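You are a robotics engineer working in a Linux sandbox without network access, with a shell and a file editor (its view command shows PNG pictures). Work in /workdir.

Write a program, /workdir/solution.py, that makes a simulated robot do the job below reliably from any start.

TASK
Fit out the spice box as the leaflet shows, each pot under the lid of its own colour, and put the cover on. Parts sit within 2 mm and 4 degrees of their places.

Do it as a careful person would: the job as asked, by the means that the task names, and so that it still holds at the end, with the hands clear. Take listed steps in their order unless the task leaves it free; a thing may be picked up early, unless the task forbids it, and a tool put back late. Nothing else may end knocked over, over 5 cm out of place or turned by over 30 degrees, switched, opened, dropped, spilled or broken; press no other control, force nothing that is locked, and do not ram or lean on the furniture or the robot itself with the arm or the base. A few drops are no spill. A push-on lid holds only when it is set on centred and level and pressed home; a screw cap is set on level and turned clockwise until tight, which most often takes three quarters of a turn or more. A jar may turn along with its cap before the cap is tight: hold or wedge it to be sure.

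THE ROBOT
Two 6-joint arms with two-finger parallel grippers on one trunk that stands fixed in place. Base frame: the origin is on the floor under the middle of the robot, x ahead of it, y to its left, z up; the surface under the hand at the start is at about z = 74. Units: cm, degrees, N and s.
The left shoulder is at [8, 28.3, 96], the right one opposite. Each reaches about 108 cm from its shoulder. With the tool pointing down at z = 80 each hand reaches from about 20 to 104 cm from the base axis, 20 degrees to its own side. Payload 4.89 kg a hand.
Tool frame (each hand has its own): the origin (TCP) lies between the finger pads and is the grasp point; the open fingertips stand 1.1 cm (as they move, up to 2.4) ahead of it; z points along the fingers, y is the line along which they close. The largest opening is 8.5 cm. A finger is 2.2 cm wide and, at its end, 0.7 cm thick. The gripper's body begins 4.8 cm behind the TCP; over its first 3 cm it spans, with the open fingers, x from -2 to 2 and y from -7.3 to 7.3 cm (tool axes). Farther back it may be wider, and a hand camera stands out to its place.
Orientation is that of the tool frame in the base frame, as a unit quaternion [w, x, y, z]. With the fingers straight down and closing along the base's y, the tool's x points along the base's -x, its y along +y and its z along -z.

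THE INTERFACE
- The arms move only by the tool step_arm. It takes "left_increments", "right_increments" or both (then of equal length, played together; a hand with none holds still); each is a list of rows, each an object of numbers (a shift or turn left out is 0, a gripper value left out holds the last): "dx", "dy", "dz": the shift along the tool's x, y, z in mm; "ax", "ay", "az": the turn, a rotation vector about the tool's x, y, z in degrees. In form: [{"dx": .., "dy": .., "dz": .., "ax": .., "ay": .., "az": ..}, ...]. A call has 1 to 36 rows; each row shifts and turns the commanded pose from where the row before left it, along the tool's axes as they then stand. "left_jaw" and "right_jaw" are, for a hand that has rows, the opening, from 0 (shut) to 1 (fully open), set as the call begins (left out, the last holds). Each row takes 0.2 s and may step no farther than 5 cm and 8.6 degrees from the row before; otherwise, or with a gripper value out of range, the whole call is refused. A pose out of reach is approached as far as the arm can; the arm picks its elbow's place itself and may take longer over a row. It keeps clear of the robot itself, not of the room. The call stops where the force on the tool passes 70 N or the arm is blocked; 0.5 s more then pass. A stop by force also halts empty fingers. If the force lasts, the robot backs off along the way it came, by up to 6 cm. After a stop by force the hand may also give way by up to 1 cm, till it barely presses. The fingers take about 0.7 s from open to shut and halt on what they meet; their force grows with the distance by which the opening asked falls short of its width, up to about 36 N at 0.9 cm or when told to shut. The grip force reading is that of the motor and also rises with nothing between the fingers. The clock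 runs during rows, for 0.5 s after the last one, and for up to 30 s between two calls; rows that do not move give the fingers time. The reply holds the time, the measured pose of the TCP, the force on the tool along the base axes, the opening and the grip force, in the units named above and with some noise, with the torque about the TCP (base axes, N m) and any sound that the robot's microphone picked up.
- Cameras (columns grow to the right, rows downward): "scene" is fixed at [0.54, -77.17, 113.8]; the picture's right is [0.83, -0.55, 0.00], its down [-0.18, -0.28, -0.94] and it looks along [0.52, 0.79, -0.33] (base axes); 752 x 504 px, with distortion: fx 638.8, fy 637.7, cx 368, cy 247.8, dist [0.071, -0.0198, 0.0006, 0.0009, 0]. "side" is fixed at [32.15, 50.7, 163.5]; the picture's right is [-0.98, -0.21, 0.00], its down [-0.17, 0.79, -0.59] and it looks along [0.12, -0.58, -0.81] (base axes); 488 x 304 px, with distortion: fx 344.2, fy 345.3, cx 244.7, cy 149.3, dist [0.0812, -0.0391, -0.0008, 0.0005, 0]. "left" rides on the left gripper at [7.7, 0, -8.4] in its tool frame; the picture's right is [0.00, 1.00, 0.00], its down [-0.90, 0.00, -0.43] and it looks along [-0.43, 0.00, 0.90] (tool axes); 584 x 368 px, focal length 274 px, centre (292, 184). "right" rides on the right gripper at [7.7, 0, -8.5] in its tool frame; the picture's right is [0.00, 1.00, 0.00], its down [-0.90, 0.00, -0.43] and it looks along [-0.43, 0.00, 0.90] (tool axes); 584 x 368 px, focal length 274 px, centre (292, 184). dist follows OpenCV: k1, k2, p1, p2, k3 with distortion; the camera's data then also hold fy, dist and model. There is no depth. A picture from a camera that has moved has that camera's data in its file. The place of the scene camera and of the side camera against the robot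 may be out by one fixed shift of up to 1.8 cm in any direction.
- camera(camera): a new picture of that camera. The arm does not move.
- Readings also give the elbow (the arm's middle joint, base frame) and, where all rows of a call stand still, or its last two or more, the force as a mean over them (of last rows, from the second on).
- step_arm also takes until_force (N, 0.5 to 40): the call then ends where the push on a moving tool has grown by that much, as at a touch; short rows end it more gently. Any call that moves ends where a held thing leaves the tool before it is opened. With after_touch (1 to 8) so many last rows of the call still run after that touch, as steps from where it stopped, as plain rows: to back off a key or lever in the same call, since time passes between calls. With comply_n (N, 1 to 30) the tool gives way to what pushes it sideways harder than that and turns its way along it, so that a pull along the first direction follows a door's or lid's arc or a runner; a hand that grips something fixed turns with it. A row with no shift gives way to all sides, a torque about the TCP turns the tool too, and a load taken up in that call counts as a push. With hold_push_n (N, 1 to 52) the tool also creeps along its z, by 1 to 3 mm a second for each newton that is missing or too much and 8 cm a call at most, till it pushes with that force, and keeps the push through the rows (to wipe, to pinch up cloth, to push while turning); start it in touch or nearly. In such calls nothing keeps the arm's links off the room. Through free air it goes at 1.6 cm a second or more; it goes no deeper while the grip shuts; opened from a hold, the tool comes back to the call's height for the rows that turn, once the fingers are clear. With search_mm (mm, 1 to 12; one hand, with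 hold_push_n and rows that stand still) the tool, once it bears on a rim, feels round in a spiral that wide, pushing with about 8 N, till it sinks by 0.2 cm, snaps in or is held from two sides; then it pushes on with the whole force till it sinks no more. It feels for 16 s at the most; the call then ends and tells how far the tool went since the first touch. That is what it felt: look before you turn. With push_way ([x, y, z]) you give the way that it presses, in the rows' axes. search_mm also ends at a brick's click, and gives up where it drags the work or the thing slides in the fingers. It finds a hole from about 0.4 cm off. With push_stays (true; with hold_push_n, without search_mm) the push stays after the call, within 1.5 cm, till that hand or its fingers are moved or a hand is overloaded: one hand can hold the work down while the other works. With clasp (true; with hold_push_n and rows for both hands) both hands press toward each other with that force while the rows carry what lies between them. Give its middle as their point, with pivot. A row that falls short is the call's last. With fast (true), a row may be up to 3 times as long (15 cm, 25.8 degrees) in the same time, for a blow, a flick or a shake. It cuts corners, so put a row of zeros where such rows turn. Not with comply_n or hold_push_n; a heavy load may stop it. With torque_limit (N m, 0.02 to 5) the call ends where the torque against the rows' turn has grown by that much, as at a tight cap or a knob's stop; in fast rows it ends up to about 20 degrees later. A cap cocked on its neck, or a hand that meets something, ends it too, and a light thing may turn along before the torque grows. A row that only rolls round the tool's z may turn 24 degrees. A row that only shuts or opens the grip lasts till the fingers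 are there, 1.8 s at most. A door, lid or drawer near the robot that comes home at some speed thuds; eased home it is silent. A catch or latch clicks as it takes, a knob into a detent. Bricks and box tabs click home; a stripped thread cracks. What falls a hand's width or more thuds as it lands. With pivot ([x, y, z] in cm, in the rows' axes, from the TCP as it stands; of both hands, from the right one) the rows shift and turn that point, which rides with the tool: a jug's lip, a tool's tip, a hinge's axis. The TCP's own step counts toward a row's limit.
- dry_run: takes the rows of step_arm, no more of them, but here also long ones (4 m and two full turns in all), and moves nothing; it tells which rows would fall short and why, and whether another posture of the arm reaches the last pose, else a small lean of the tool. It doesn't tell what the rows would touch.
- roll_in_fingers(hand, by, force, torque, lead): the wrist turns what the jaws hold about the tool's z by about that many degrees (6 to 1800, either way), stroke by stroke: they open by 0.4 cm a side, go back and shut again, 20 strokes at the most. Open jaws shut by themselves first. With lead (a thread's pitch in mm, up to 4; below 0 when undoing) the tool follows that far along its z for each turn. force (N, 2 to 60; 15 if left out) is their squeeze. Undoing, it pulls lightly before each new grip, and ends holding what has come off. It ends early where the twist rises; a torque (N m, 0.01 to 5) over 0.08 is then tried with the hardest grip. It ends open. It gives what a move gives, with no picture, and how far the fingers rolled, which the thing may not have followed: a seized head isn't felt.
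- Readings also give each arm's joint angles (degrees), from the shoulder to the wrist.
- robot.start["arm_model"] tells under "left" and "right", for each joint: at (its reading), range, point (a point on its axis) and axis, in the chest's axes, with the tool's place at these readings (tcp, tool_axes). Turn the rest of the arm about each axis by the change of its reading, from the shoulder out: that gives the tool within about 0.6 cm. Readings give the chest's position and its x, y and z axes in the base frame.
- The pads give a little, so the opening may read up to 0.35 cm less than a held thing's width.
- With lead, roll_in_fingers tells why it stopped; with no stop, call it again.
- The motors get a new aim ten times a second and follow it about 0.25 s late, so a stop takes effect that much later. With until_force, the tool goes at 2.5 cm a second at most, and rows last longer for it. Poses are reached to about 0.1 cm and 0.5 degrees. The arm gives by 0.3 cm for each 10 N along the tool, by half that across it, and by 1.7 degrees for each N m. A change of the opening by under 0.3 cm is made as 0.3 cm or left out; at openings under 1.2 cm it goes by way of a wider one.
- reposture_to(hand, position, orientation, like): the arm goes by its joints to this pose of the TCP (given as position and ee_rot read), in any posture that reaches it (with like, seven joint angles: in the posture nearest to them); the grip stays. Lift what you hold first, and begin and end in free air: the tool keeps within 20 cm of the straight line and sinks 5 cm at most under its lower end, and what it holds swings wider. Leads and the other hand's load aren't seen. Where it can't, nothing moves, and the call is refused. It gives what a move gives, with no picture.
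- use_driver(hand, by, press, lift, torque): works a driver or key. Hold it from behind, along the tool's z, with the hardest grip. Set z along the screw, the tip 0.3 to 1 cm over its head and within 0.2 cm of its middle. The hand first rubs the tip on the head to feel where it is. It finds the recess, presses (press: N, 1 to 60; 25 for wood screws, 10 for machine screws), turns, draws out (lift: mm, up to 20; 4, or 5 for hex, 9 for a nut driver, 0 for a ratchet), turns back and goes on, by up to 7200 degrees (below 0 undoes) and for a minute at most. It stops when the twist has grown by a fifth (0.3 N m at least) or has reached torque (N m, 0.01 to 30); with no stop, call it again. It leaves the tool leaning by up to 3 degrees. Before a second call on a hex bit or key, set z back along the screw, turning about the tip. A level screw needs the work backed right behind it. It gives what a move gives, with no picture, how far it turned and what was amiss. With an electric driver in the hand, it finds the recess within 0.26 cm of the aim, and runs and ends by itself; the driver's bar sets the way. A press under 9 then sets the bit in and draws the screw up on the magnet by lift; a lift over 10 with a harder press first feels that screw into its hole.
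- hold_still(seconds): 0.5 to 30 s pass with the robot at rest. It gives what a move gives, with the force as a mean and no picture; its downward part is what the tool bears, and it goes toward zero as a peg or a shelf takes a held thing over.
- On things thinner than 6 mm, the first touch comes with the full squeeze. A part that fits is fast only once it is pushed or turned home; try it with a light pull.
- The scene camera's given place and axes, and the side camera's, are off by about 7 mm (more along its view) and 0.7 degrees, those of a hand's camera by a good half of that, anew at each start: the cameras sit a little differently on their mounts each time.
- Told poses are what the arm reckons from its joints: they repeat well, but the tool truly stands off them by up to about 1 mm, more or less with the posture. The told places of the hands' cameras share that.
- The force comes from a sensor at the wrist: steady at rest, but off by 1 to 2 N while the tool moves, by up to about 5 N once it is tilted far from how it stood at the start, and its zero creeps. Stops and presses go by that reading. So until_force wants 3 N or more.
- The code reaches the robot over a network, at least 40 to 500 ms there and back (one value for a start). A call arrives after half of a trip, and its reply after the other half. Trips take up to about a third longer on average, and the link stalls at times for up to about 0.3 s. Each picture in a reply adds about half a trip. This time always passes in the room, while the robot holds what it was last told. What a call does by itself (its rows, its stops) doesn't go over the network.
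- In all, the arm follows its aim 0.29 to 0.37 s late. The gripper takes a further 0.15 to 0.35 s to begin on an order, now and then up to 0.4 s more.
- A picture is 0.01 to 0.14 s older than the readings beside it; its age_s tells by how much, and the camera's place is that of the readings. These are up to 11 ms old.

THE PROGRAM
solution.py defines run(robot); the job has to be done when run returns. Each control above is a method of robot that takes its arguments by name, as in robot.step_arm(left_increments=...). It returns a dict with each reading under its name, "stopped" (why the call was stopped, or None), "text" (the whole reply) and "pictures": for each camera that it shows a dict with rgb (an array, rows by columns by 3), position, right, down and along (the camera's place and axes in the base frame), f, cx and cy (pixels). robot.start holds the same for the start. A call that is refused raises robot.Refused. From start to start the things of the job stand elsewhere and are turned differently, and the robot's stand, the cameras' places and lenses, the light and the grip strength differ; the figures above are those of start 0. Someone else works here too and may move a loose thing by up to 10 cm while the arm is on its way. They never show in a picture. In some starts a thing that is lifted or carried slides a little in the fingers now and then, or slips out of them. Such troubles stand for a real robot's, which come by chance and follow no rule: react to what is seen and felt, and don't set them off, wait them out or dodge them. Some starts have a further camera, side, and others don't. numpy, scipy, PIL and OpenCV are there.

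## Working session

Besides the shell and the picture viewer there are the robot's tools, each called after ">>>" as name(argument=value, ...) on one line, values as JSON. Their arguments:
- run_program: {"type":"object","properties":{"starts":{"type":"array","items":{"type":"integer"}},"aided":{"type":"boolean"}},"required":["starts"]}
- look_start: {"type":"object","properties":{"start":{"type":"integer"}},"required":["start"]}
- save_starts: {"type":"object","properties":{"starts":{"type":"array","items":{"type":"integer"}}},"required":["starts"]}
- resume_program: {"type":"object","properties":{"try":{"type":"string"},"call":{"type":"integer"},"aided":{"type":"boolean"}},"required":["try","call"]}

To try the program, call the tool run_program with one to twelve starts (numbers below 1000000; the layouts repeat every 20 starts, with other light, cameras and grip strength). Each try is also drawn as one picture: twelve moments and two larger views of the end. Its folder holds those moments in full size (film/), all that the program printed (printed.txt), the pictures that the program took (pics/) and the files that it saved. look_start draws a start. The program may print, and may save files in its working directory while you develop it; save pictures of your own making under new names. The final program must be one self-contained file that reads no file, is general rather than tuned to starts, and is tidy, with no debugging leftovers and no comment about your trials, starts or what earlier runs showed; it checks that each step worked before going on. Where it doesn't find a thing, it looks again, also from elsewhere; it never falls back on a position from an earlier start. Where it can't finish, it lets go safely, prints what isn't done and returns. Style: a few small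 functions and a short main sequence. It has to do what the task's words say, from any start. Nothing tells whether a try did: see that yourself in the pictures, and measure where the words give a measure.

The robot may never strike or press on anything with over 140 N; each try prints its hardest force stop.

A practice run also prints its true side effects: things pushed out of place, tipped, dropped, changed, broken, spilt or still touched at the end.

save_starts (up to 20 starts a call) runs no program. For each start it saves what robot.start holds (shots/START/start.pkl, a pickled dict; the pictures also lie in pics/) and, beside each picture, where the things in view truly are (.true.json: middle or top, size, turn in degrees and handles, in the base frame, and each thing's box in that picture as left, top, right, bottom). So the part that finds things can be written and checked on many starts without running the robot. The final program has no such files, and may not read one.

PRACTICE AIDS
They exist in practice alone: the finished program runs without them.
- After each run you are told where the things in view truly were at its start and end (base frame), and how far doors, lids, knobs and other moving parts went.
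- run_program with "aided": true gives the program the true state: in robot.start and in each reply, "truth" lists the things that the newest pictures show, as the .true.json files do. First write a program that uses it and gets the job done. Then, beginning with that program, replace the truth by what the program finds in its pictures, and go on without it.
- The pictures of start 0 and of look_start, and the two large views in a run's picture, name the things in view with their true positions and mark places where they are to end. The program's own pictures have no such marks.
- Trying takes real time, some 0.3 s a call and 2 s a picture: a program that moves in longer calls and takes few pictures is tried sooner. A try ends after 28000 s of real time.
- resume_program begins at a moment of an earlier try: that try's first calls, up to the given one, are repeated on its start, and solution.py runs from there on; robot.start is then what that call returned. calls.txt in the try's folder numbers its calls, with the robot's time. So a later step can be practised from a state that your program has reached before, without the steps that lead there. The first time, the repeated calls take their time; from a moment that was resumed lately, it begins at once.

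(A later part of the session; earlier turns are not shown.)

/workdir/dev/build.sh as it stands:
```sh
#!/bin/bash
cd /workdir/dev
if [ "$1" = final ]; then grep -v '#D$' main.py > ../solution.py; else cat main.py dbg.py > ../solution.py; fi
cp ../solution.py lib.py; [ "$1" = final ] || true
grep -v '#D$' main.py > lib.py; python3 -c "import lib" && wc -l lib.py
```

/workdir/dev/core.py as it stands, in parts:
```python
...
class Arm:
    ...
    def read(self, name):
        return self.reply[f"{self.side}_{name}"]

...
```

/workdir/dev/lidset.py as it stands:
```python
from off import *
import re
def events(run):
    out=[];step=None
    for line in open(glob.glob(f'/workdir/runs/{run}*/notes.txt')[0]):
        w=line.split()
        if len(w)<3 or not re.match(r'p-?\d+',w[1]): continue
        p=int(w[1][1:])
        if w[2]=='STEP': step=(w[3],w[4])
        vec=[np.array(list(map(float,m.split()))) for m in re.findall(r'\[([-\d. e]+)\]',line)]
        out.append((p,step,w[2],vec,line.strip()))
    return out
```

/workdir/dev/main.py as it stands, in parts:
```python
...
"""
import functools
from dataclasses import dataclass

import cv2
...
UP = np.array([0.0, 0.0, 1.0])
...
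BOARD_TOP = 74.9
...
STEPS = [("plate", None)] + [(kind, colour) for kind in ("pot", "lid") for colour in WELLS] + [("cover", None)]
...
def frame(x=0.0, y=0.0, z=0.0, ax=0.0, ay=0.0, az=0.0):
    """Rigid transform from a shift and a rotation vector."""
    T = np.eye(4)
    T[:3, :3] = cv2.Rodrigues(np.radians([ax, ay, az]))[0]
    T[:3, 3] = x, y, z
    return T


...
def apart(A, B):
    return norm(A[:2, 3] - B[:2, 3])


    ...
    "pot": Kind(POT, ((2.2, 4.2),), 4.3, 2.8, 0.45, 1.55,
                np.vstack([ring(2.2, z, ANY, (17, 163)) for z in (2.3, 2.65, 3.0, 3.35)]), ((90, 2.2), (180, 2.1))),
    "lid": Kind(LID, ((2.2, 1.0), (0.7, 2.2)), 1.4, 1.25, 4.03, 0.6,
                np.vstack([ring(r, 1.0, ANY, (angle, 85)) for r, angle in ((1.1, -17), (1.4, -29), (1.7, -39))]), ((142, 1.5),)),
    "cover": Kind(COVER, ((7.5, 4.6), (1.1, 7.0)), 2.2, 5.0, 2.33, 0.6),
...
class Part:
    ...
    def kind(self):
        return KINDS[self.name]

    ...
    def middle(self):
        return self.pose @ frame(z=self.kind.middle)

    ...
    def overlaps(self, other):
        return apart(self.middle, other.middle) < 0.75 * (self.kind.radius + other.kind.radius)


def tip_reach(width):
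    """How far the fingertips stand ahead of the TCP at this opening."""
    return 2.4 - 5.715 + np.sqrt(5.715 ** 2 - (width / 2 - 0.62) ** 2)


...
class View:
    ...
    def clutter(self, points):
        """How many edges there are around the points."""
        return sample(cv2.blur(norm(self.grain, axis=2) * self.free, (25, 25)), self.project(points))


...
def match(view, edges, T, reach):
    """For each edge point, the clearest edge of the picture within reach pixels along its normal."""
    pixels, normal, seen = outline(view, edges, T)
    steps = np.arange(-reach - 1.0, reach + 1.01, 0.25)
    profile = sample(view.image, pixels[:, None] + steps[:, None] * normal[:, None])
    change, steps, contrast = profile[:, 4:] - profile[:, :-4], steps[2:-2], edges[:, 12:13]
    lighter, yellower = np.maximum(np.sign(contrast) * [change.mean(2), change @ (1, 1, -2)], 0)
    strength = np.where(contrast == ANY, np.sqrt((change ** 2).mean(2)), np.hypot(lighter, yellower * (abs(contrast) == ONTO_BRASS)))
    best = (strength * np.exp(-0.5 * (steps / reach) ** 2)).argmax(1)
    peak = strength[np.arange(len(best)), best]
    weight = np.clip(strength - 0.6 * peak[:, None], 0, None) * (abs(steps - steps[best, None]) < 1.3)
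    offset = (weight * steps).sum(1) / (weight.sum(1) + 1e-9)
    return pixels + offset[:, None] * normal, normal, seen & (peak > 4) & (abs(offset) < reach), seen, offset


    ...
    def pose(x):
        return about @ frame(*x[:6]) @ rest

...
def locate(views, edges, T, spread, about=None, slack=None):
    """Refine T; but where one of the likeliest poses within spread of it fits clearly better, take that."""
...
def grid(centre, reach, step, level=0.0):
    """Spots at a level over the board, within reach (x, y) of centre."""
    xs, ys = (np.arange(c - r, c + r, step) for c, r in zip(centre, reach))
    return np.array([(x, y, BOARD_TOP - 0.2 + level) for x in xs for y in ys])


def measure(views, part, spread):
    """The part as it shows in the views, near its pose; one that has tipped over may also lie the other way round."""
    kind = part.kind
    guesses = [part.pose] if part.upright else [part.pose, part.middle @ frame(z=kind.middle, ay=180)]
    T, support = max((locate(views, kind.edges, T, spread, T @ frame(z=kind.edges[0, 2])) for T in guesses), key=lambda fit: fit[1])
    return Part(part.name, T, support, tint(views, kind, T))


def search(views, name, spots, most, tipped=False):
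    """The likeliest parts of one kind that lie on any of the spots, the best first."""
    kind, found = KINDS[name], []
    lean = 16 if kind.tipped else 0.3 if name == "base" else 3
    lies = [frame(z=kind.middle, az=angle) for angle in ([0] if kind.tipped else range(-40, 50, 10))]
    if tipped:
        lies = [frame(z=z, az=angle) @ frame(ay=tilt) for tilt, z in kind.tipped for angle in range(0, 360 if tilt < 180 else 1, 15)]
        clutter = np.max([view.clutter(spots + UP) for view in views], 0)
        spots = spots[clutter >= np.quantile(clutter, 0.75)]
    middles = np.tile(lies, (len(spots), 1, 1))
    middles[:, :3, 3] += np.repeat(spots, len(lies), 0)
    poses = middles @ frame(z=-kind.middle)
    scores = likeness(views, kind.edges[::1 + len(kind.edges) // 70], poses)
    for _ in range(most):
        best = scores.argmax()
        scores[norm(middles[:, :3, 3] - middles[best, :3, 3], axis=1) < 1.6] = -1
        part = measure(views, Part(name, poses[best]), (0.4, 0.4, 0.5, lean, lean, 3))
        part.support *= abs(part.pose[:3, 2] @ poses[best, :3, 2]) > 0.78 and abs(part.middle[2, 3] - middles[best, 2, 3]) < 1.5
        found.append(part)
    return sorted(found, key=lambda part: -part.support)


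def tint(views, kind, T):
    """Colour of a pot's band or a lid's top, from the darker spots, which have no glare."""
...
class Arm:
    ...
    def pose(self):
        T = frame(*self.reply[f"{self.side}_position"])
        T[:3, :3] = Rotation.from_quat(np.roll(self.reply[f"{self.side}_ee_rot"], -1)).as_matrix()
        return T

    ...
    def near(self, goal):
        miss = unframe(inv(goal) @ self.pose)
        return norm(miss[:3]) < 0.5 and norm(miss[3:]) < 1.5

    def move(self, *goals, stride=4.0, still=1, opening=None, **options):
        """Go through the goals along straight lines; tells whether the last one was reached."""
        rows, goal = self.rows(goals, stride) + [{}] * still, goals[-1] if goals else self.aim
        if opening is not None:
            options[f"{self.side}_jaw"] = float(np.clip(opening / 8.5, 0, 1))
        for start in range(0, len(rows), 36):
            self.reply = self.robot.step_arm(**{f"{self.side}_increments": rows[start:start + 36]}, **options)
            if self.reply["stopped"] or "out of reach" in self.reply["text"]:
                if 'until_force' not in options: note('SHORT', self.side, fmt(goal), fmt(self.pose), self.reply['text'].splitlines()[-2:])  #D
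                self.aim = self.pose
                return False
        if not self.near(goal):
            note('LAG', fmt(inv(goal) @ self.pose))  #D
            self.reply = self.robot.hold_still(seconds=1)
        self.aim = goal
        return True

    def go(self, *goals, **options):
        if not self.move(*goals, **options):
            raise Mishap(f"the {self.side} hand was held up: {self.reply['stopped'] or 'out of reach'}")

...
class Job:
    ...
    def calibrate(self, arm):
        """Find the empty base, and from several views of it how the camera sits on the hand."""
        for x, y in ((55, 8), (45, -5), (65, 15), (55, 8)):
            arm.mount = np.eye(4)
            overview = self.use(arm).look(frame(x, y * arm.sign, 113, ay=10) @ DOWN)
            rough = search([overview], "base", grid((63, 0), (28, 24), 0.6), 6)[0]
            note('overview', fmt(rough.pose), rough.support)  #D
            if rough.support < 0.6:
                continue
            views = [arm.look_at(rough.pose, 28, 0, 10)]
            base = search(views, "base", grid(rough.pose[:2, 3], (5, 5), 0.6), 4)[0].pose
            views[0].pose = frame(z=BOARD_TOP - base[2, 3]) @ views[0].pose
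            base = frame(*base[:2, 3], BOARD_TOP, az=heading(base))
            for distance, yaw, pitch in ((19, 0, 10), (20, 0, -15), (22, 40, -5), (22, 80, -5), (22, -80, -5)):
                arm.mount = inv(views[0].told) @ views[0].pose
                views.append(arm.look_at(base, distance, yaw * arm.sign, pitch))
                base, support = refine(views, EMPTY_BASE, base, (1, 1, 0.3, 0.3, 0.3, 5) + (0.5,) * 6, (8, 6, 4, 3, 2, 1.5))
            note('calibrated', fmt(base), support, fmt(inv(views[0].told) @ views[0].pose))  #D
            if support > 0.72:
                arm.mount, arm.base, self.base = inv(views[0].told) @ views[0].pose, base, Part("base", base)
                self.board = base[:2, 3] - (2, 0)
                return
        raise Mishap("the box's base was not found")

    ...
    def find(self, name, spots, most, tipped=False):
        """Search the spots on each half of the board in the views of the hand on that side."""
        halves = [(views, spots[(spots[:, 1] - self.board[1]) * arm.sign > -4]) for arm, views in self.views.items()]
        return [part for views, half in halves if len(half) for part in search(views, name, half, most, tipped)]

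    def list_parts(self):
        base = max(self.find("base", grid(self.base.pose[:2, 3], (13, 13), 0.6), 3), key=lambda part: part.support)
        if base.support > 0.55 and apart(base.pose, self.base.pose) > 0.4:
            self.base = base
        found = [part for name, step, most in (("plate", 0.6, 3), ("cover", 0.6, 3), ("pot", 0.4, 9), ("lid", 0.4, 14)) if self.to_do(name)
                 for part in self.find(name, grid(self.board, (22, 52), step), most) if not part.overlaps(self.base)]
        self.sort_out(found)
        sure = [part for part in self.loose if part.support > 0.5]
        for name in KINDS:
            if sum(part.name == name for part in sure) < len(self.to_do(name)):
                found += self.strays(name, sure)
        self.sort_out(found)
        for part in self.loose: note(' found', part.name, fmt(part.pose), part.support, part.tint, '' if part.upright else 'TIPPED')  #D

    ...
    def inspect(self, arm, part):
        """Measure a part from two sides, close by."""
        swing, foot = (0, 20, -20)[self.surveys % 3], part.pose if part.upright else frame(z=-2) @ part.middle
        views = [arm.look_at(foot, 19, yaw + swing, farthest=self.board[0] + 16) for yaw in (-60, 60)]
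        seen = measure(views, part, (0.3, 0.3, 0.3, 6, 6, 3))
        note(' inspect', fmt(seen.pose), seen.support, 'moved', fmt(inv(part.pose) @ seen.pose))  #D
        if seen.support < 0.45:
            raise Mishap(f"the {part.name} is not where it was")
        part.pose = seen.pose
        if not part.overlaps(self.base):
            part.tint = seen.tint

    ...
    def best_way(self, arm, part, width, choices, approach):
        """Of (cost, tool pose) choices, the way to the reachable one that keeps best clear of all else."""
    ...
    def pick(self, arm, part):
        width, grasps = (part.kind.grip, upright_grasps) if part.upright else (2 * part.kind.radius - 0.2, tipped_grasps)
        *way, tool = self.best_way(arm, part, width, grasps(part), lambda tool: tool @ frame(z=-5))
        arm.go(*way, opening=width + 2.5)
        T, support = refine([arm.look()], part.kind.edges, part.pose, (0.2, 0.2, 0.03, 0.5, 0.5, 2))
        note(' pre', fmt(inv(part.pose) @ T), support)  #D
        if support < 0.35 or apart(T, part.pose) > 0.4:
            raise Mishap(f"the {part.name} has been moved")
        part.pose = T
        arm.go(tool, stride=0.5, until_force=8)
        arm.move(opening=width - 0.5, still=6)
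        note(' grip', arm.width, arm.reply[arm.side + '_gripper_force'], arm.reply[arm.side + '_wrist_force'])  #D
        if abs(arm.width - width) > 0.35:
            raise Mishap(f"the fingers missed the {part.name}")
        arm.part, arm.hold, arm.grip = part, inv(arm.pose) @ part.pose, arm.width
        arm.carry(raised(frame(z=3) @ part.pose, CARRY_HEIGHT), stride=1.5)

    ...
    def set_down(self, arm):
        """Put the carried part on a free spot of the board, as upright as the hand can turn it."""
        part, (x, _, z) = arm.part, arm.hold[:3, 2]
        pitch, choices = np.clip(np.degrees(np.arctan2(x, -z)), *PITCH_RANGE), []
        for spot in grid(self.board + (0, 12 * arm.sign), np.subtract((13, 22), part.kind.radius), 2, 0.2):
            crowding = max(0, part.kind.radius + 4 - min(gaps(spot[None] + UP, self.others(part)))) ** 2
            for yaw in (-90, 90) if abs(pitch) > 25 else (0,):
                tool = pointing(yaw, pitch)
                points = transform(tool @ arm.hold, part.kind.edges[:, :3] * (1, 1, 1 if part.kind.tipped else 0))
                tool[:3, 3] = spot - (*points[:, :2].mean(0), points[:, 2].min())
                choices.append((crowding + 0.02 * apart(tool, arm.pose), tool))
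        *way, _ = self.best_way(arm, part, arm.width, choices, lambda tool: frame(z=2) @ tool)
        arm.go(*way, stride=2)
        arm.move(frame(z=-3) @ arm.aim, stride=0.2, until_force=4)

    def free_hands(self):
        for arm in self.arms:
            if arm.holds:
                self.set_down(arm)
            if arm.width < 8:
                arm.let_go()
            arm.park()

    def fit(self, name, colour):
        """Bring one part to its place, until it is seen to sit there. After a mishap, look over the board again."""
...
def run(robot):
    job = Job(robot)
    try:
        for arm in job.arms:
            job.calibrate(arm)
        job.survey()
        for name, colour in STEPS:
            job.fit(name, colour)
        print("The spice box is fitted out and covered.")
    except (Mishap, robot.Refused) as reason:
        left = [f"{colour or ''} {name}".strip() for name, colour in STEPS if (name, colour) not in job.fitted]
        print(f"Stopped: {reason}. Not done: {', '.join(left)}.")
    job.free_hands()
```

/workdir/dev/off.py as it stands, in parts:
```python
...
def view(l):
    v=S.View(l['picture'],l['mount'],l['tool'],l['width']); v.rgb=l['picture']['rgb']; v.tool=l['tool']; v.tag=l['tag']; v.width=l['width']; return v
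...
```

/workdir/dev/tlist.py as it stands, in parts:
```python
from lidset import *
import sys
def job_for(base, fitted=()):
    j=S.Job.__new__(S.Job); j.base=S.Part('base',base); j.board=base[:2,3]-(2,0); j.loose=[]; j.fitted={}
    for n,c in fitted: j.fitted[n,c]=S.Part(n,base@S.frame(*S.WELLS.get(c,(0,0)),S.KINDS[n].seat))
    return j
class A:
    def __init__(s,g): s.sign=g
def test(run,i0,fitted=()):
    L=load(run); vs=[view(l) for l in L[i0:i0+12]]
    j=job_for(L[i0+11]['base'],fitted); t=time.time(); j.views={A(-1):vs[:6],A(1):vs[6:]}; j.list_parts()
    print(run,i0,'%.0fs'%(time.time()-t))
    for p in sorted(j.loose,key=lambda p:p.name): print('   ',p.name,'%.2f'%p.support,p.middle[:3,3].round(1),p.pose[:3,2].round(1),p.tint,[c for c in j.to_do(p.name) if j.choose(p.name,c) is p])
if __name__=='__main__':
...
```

View /tmp/a.png

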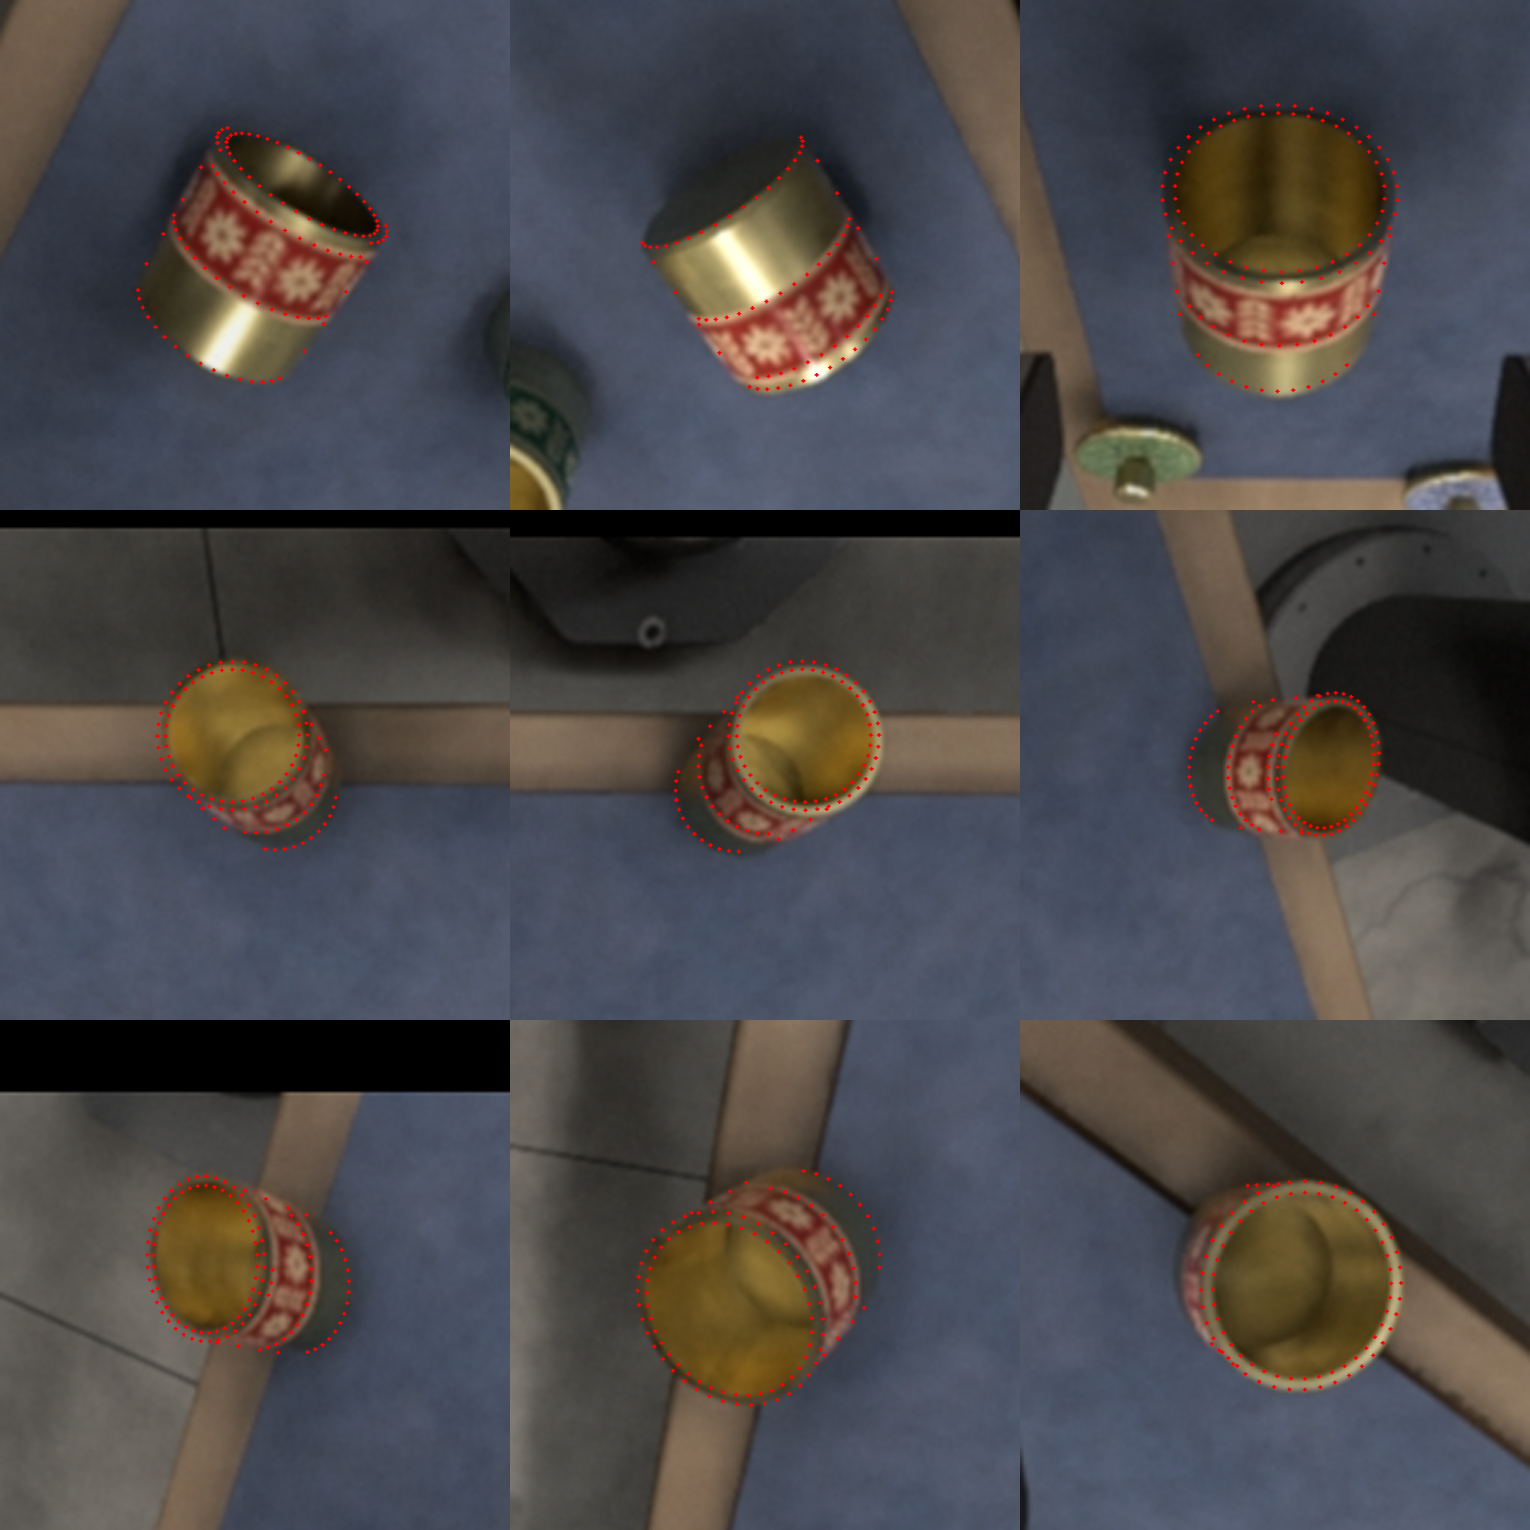

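```bash
cd /workdir/dev && cp main.py main_v2.py && python3 - <<'E'
s=open('main.py').read()
def rep(a,b):
    global s
    assert s.count(a)==1,(s.count(a),a)
    s=s.replace(a,b)
rep("import functools\n","import functools\nfrom contextlib import suppress\n")
rep("((90, 2.2), (180, 2.1)))","((27, 2.0), (90, 2.2), (180, 2.1)))")
rep("((142, 1.5),))","((21, 0.5), (142, 1.5)))")
rep("""    T, support = max((locate(views, kind.edges, T, spread, T @ frame(z=kind.edges[0, 2])) for T in guesses), key=lambda fit: fit[1])
    return Part(part.name, T, support, tint(views, kind, T))
""","""    fits = [locate(views, kind.edges, T, spread, T @ frame(z=kind.edges[0, 2])) for T in guesses]
    # an underside has few edges and is easily matched by chance, so it counts for less
    return best(Part(part.name, T, support * (0.7 if T[2, 2] < -0.6 else 1), tint(views, kind, T)) for T, support in fits)
""")
rep("""def tip_reach(width):""","""def best(parts):
    return max(parts, key=lambda part: part.support)


def tip_reach(width):""")
rep("""    best = (strength * np.exp(-0.5 * (steps / reach) ** 2)).argmax(1)
    peak = strength[np.arange(len(best)), best]
    weight = np.clip(strength - 0.6 * peak[:, None], 0, None) * (abs(steps - steps[best, None]) < 1.3)
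""","""    at = (strength * np.exp(-0.5 * (steps / reach) ** 2)).argmax(1)
    peak = strength[np.arange(len(at)), at]
    weight = np.clip(strength - 0.6 * peak[:, None], 0, None) * (abs(steps - steps[at, None]) < 1.3)
""")
rep("""        best = scores.argmax()
        scores[norm(middles[:, :3, 3] - middles[best, :3, 3], axis=1) < 1.6] = -1
        part = measure(views, Part(name, poses[best]), (0.4, 0.4, 0.5, lean, lean, 3))
        part.support *= abs(part.pose[:3, 2] @ poses[best, :3, 2]) > 0.78 and abs(part.middle[2, 3] - middles[best, 2, 3]) < 1.5
        found.append(part)
    return sorted(found, key=lambda part: -part.support)
""","""        i = scores.argmax()
        scores[norm(middles[:, :3, 3] - middles[i, :3, 3], axis=1) < 1.6] = -1
        part = measure(views, Part(name, poses[i]), (0.4, 0.4, 0.5, lean, lean, 3))
        part.support *= abs(part.pose[:3, 2] @ poses[i, :3, 2]) > 0.78 and abs(part.middle[2, 3] - middles[i, 2, 3]) < 1.5
        found.append(part)
    return found
""")
rep('''"""The likeliest parts of one kind that lie on any of the spots, the best first."""''','''"""The likeliest parts of one kind that lie on any of the spots."""''')
rep("""rough = search([overview], "base", grid((63, 0), (28, 24), 0.6), 6)[0]""","""rough = best(search([overview], "base", grid((63, 0), (28, 24), 0.6), 6))""")
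rep("""base = search(views, "base", grid(rough.pose[:2, 3], (5, 5), 0.6), 4)[0].pose""","""base = best(search(views, "base", grid(rough.pose[:2, 3], (5, 5), 0.6), 4)).pose""")
rep("""base = max(self.find("base", grid(self.base.pose[:2, 3], (13, 13), 0.6), 3), key=lambda part: part.support)""","""base = best(self.find("base", grid(self.base.pose[:2, 3], (13, 13), 0.6), 3))""")
rep("""        return norm(miss[:3]) < 0.5 and norm(miss[3:]) < 1.5""","""        return norm(miss[:3]) < 0.35 and norm(miss[3:]) < 1""")
rep("""        self.aim = goal
        return True
""","""        self.aim = goal if self.near(goal) else self.pose
        return True
""")
rep("""        if support < 0.35 or apart(T, part.pose) > 0.4:""","""        if support < (0.35 if part.upright else 0.15) or apart(T, part.pose) > 0.4:""")
rep("""        seen = measure(views, part, (0.3, 0.3, 0.3, 6, 6, 3))
""","""        seen = measure(views, part, (0.3, 0.3, 0.3, 6, 6, 3))
        if part.kind.tipped and seen.support < 0.65 and not part.overlaps(self.base):
            spots = grid(part.middle[:2, 3], (2, 2), 0.25)
            seen = best([seen, *search(views, part.name, spots, 2), *search(views, part.name, spots, 3, tipped=True)])
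""")
rep("""        clutter = np.max([view.clutter(spots + UP) for view in views], 0)
        spots = spots[clutter >= np.quantile(clutter, 0.75)]
""","""        spots = spots[np.argsort(-np.max([view.clutter(spots + UP) for view in views], 0))[:2000]]
""")
rep("""        *way, _ = self.best_way(arm, part, arm.width, choices, lambda tool: frame(z=2) @ tool)
        arm.go(*way, stride=2)
        arm.move(frame(z=-3) @ arm.aim, stride=0.2, until_force=4)
""","""        with suppress(Mishap):
            arm.go(*self.best_way(arm, part, arm.width, choices, lambda tool: frame(z=2) @ tool)[:-1], stride=2)
        if arm.holds:
            arm.move(frame(z=BOARD_TOP - 1 - (arm.pose @ arm.hold)[2, 3]) @ arm.aim, stride=0.2, until_force=4)
""")
rep("""    job.free_hands()
""","""    with suppress(robot.Refused):
        job.free_hands()
""")
open('main.py','w').write(s)
E
./build.sh; cat > tlist2.py <<'E'
from tlist import *
test('013_start28',14); test('013_start28',50,S.STEPS[:1]); test('010_start22',14); test('010_start26',14);test('010_start25',14); test('008_start28',47,S.STEPS[:3])
E
time python3 tlist2.py
```

```text
742 lib.py
013_start28 14 52s
    cover 0.58 [ 58.9 -21.4  77.1] [ 0. -0.  1.] [0. 0.] [None]
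    lid 0.83 [31.5 27.7 75.3] [-0.  0.  1.] [ 0.42 -0.25] ['red']
    lid 0.69 [35.   3.5 75.2] [-0.1 -0.   1. ] [ 0.02 -0.11] ['white']
    lid 0.59 [ 31.3 -33.1  75.3] [-0.  0.  1.] [-0.16 -0.36] ['green']
    lid 0.57 [ 43.1 -36.6  75.4] [-0.  0.  1.] [-0.05  0.18] ['blue']
    plate 0.85 [49.4 36.5 75.1] [-0. -0.  1.] [0. 0.] [None]
    pot 0.78 [31.  16.2 76.9] [ 0. -0.  1.] [-0.08  0.27] ['blue']
    pot 0.62 [61.5  4.7 77.1] [ 0. -0.  1.] [ 0.02 -0.07] ['white']
    pot 0.52 [ 44.8 -18.3  77.1] [ 0. -0.  1.] [-0.16 -0.19] ['green']
    pot 0.44 [ 29.6 -18.6  76.7] [-0.4 -0.   0.9] [ 0.45 -0.24] ['red']
013_start28 50 49s
    cover 0.55 [ 58.9 -21.5  77.2] [ 0. -0.  1.] [0. 0.] [None]
    lid 0.88 [31.5 27.7 75.3] [-0.  0.  1.] [ 0.42 -0.23] ['red']
    lid 0.61 [35.   3.6 75.3] [-0. -0.  1.] [ 0.03 -0.11] ['white']
    lid 0.61 [ 43.2 -36.5  75.4] [0. 0. 1.] [-0.04  0.18] ['blue']
    lid 0.56 [ 31.5 -33.1  75.3] [-0.1  0.   1. ] [-0.15 -0.35] ['green']
    pot 0.88 [31.  16.2 76.9] [-0.  0.  1.] [-0.12  0.27] ['blue']
    pot 0.74 [61.5  4.7 77. ] [ 0. -0.  1.] [ 0.03 -0.09] ['white']
    pot 0.56 [ 35.8 -19.5  77.1] [-0.  1. -0.] [ 0.52 -0.2 ] ['red']
    pot 0.50 [ 44.9 -18.3  77.1] [ 0. -0.  1.] [-0.16 -0.2 ] ['green']
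010_start22 14 51s
    cover 0.85 [ 65.8 -29.3  77. ] [ 0.1 -0.1  1. ] [0. 0.] [None]
    lid 0.82 [ 51.4 -18.   75.5] [-0. -0.  1.] [-0.11 -0.4 ] ['green']
    lid 0.70 [59.6 19.  75.3] [-0. -0.  1.] [ 0.56 -0.33] ['red']
    lid 0.67 [ 43.2 -32.8  75.1] [-0.  -0.4  0.9] [0.   0.11] ['blue']
    lid 0.64 [50.3 34.6 75.3] [0. 0. 1.] [ 0.13 -0.17] ['white']
    plate 0.91 [63.5 35.8 75. ] [0. 0. 1.] [0. 0.] [None]
    pot 0.89 [42.5 14.8 76.9] [-0.  0.  1.] [-0.01  0.24] ['blue']
    pot 0.75 [68.7  1.6 77. ] [0.4 0.  0.9] [-0.16 -0.44] ['green']
    pot 0.61 [40.2 -4.6 77.3] [ 0. -1.  0.] [ 0.59 -0.26] ['red']
010_start26 14 47s
    cover 0.87 [ 83.3 -36.2  77.2] [ 0.1 -0.1  1. ] [0. 0.] [None]
    lid 0.92 [57.8 -2.6 75.3] [-0. -0.  1.] [ 0.35 -0.2 ] ['red']
    lid 0.91 [ 57.5 -33.8  75.4] [-0.  0.  1.] [-0.01  0.15] ['blue']
    lid 0.81 [ 79.7 -16.2  75.4] [-0.  0.  1.] [-0.13 -0.37] ['green']
    lid 0.53 [60.1 32.5 75.1] [0.  0.4 0.9] [ 0.07 -0.15] ['white']
    plate 0.99 [77.  24.7 75.1] [-0.  0.  1.] [0. 0.] [None]
    pot 0.90 [ 64.7 -36.7  77.1] [-0. -0.  1.] [ 0.52 -0.21] ['red']
    pot 0.90 [65.1 23.3 77. ] [0. 0. 1.] [-0.17 -0.29] ['green']
    pot 0.61 [82.3  9.2 77.2] [-0.  1.  0.] [ 0.05 -0.08] ['blue']
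    pot 0.57 [ 56.9 -10.1  76.5] [-0.   1.  -0.1] [ 0.15 -0.38] ['white']
010_start25 14 49s
    cover 0.82 [ 58.9 -30.6  77.2] [0. 0. 1.] [0. 0.] [None]
    lid 0.87 [31.9 -6.8 75.3] [ 0.  -0.1  1. ] [ 0.38 -0.19] ['red']
    lid 0.76 [ 43.9 -34.8  75.4] [ 0. -0.  1.] [0.01 0.15] ['blue']
    lid 0.64 [ 36.6 -17.2  75.4] [-0. -0.  1.] [-0.06 -0.33] ['green']
    lid 0.60 [35.1 25.  75.3] [-0.  0.  1.] [ 0.04 -0.11] ['white']
    plate 0.85 [55.9 17.  75. ] [0. 0. 1.] [0. 0.] [None]
    pot 0.71 [59.9 -2.5 77. ] [ 0. -0.  1.] [-0.07  0.25] ['blue']
    pot 0.66 [43.9 29.7 76. ] [0. 0. 1.] [-0.08 -0.35] ['green']
    pot 0.53 [50.9  5.1 77. ] [0. 1. 0.] [ 0.03 -0.09] ['white']
008_start28 47 44s
    cover 0.52 [ 58.8 -21.5  77.1] [ 0. -0.  1.] [0. 0.] [None]
    lid 0.80 [35.   3.5 75.2] [-0. -0.  1.] [ 0.03 -0.11] ['white']
    lid 0.78 [31.5 27.7 75.3] [-0.  0.  1.] [ 0.46 -0.25] ['red']
    lid 0.58 [ 31.4 -33.   75.4] [-0.1 -0.   1. ] [-0.15 -0.33] ['green']
    lid 0.55 [ 43.2 -36.5  75.4] [-0.1  0.   1. ] [-0.04  0.18] ['blue']
    pot 0.71 [31.   9.2 76.9] [ 0. -1.  0.] [-0.1   0.33] ['blue']
    pot 0.68 [61.5  4.7 77. ] [ 0. -0.  1.] [ 0.02 -0.06] ['white']
real	4m53.096s
user	5m0.206s
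sys	0m0.697s
```

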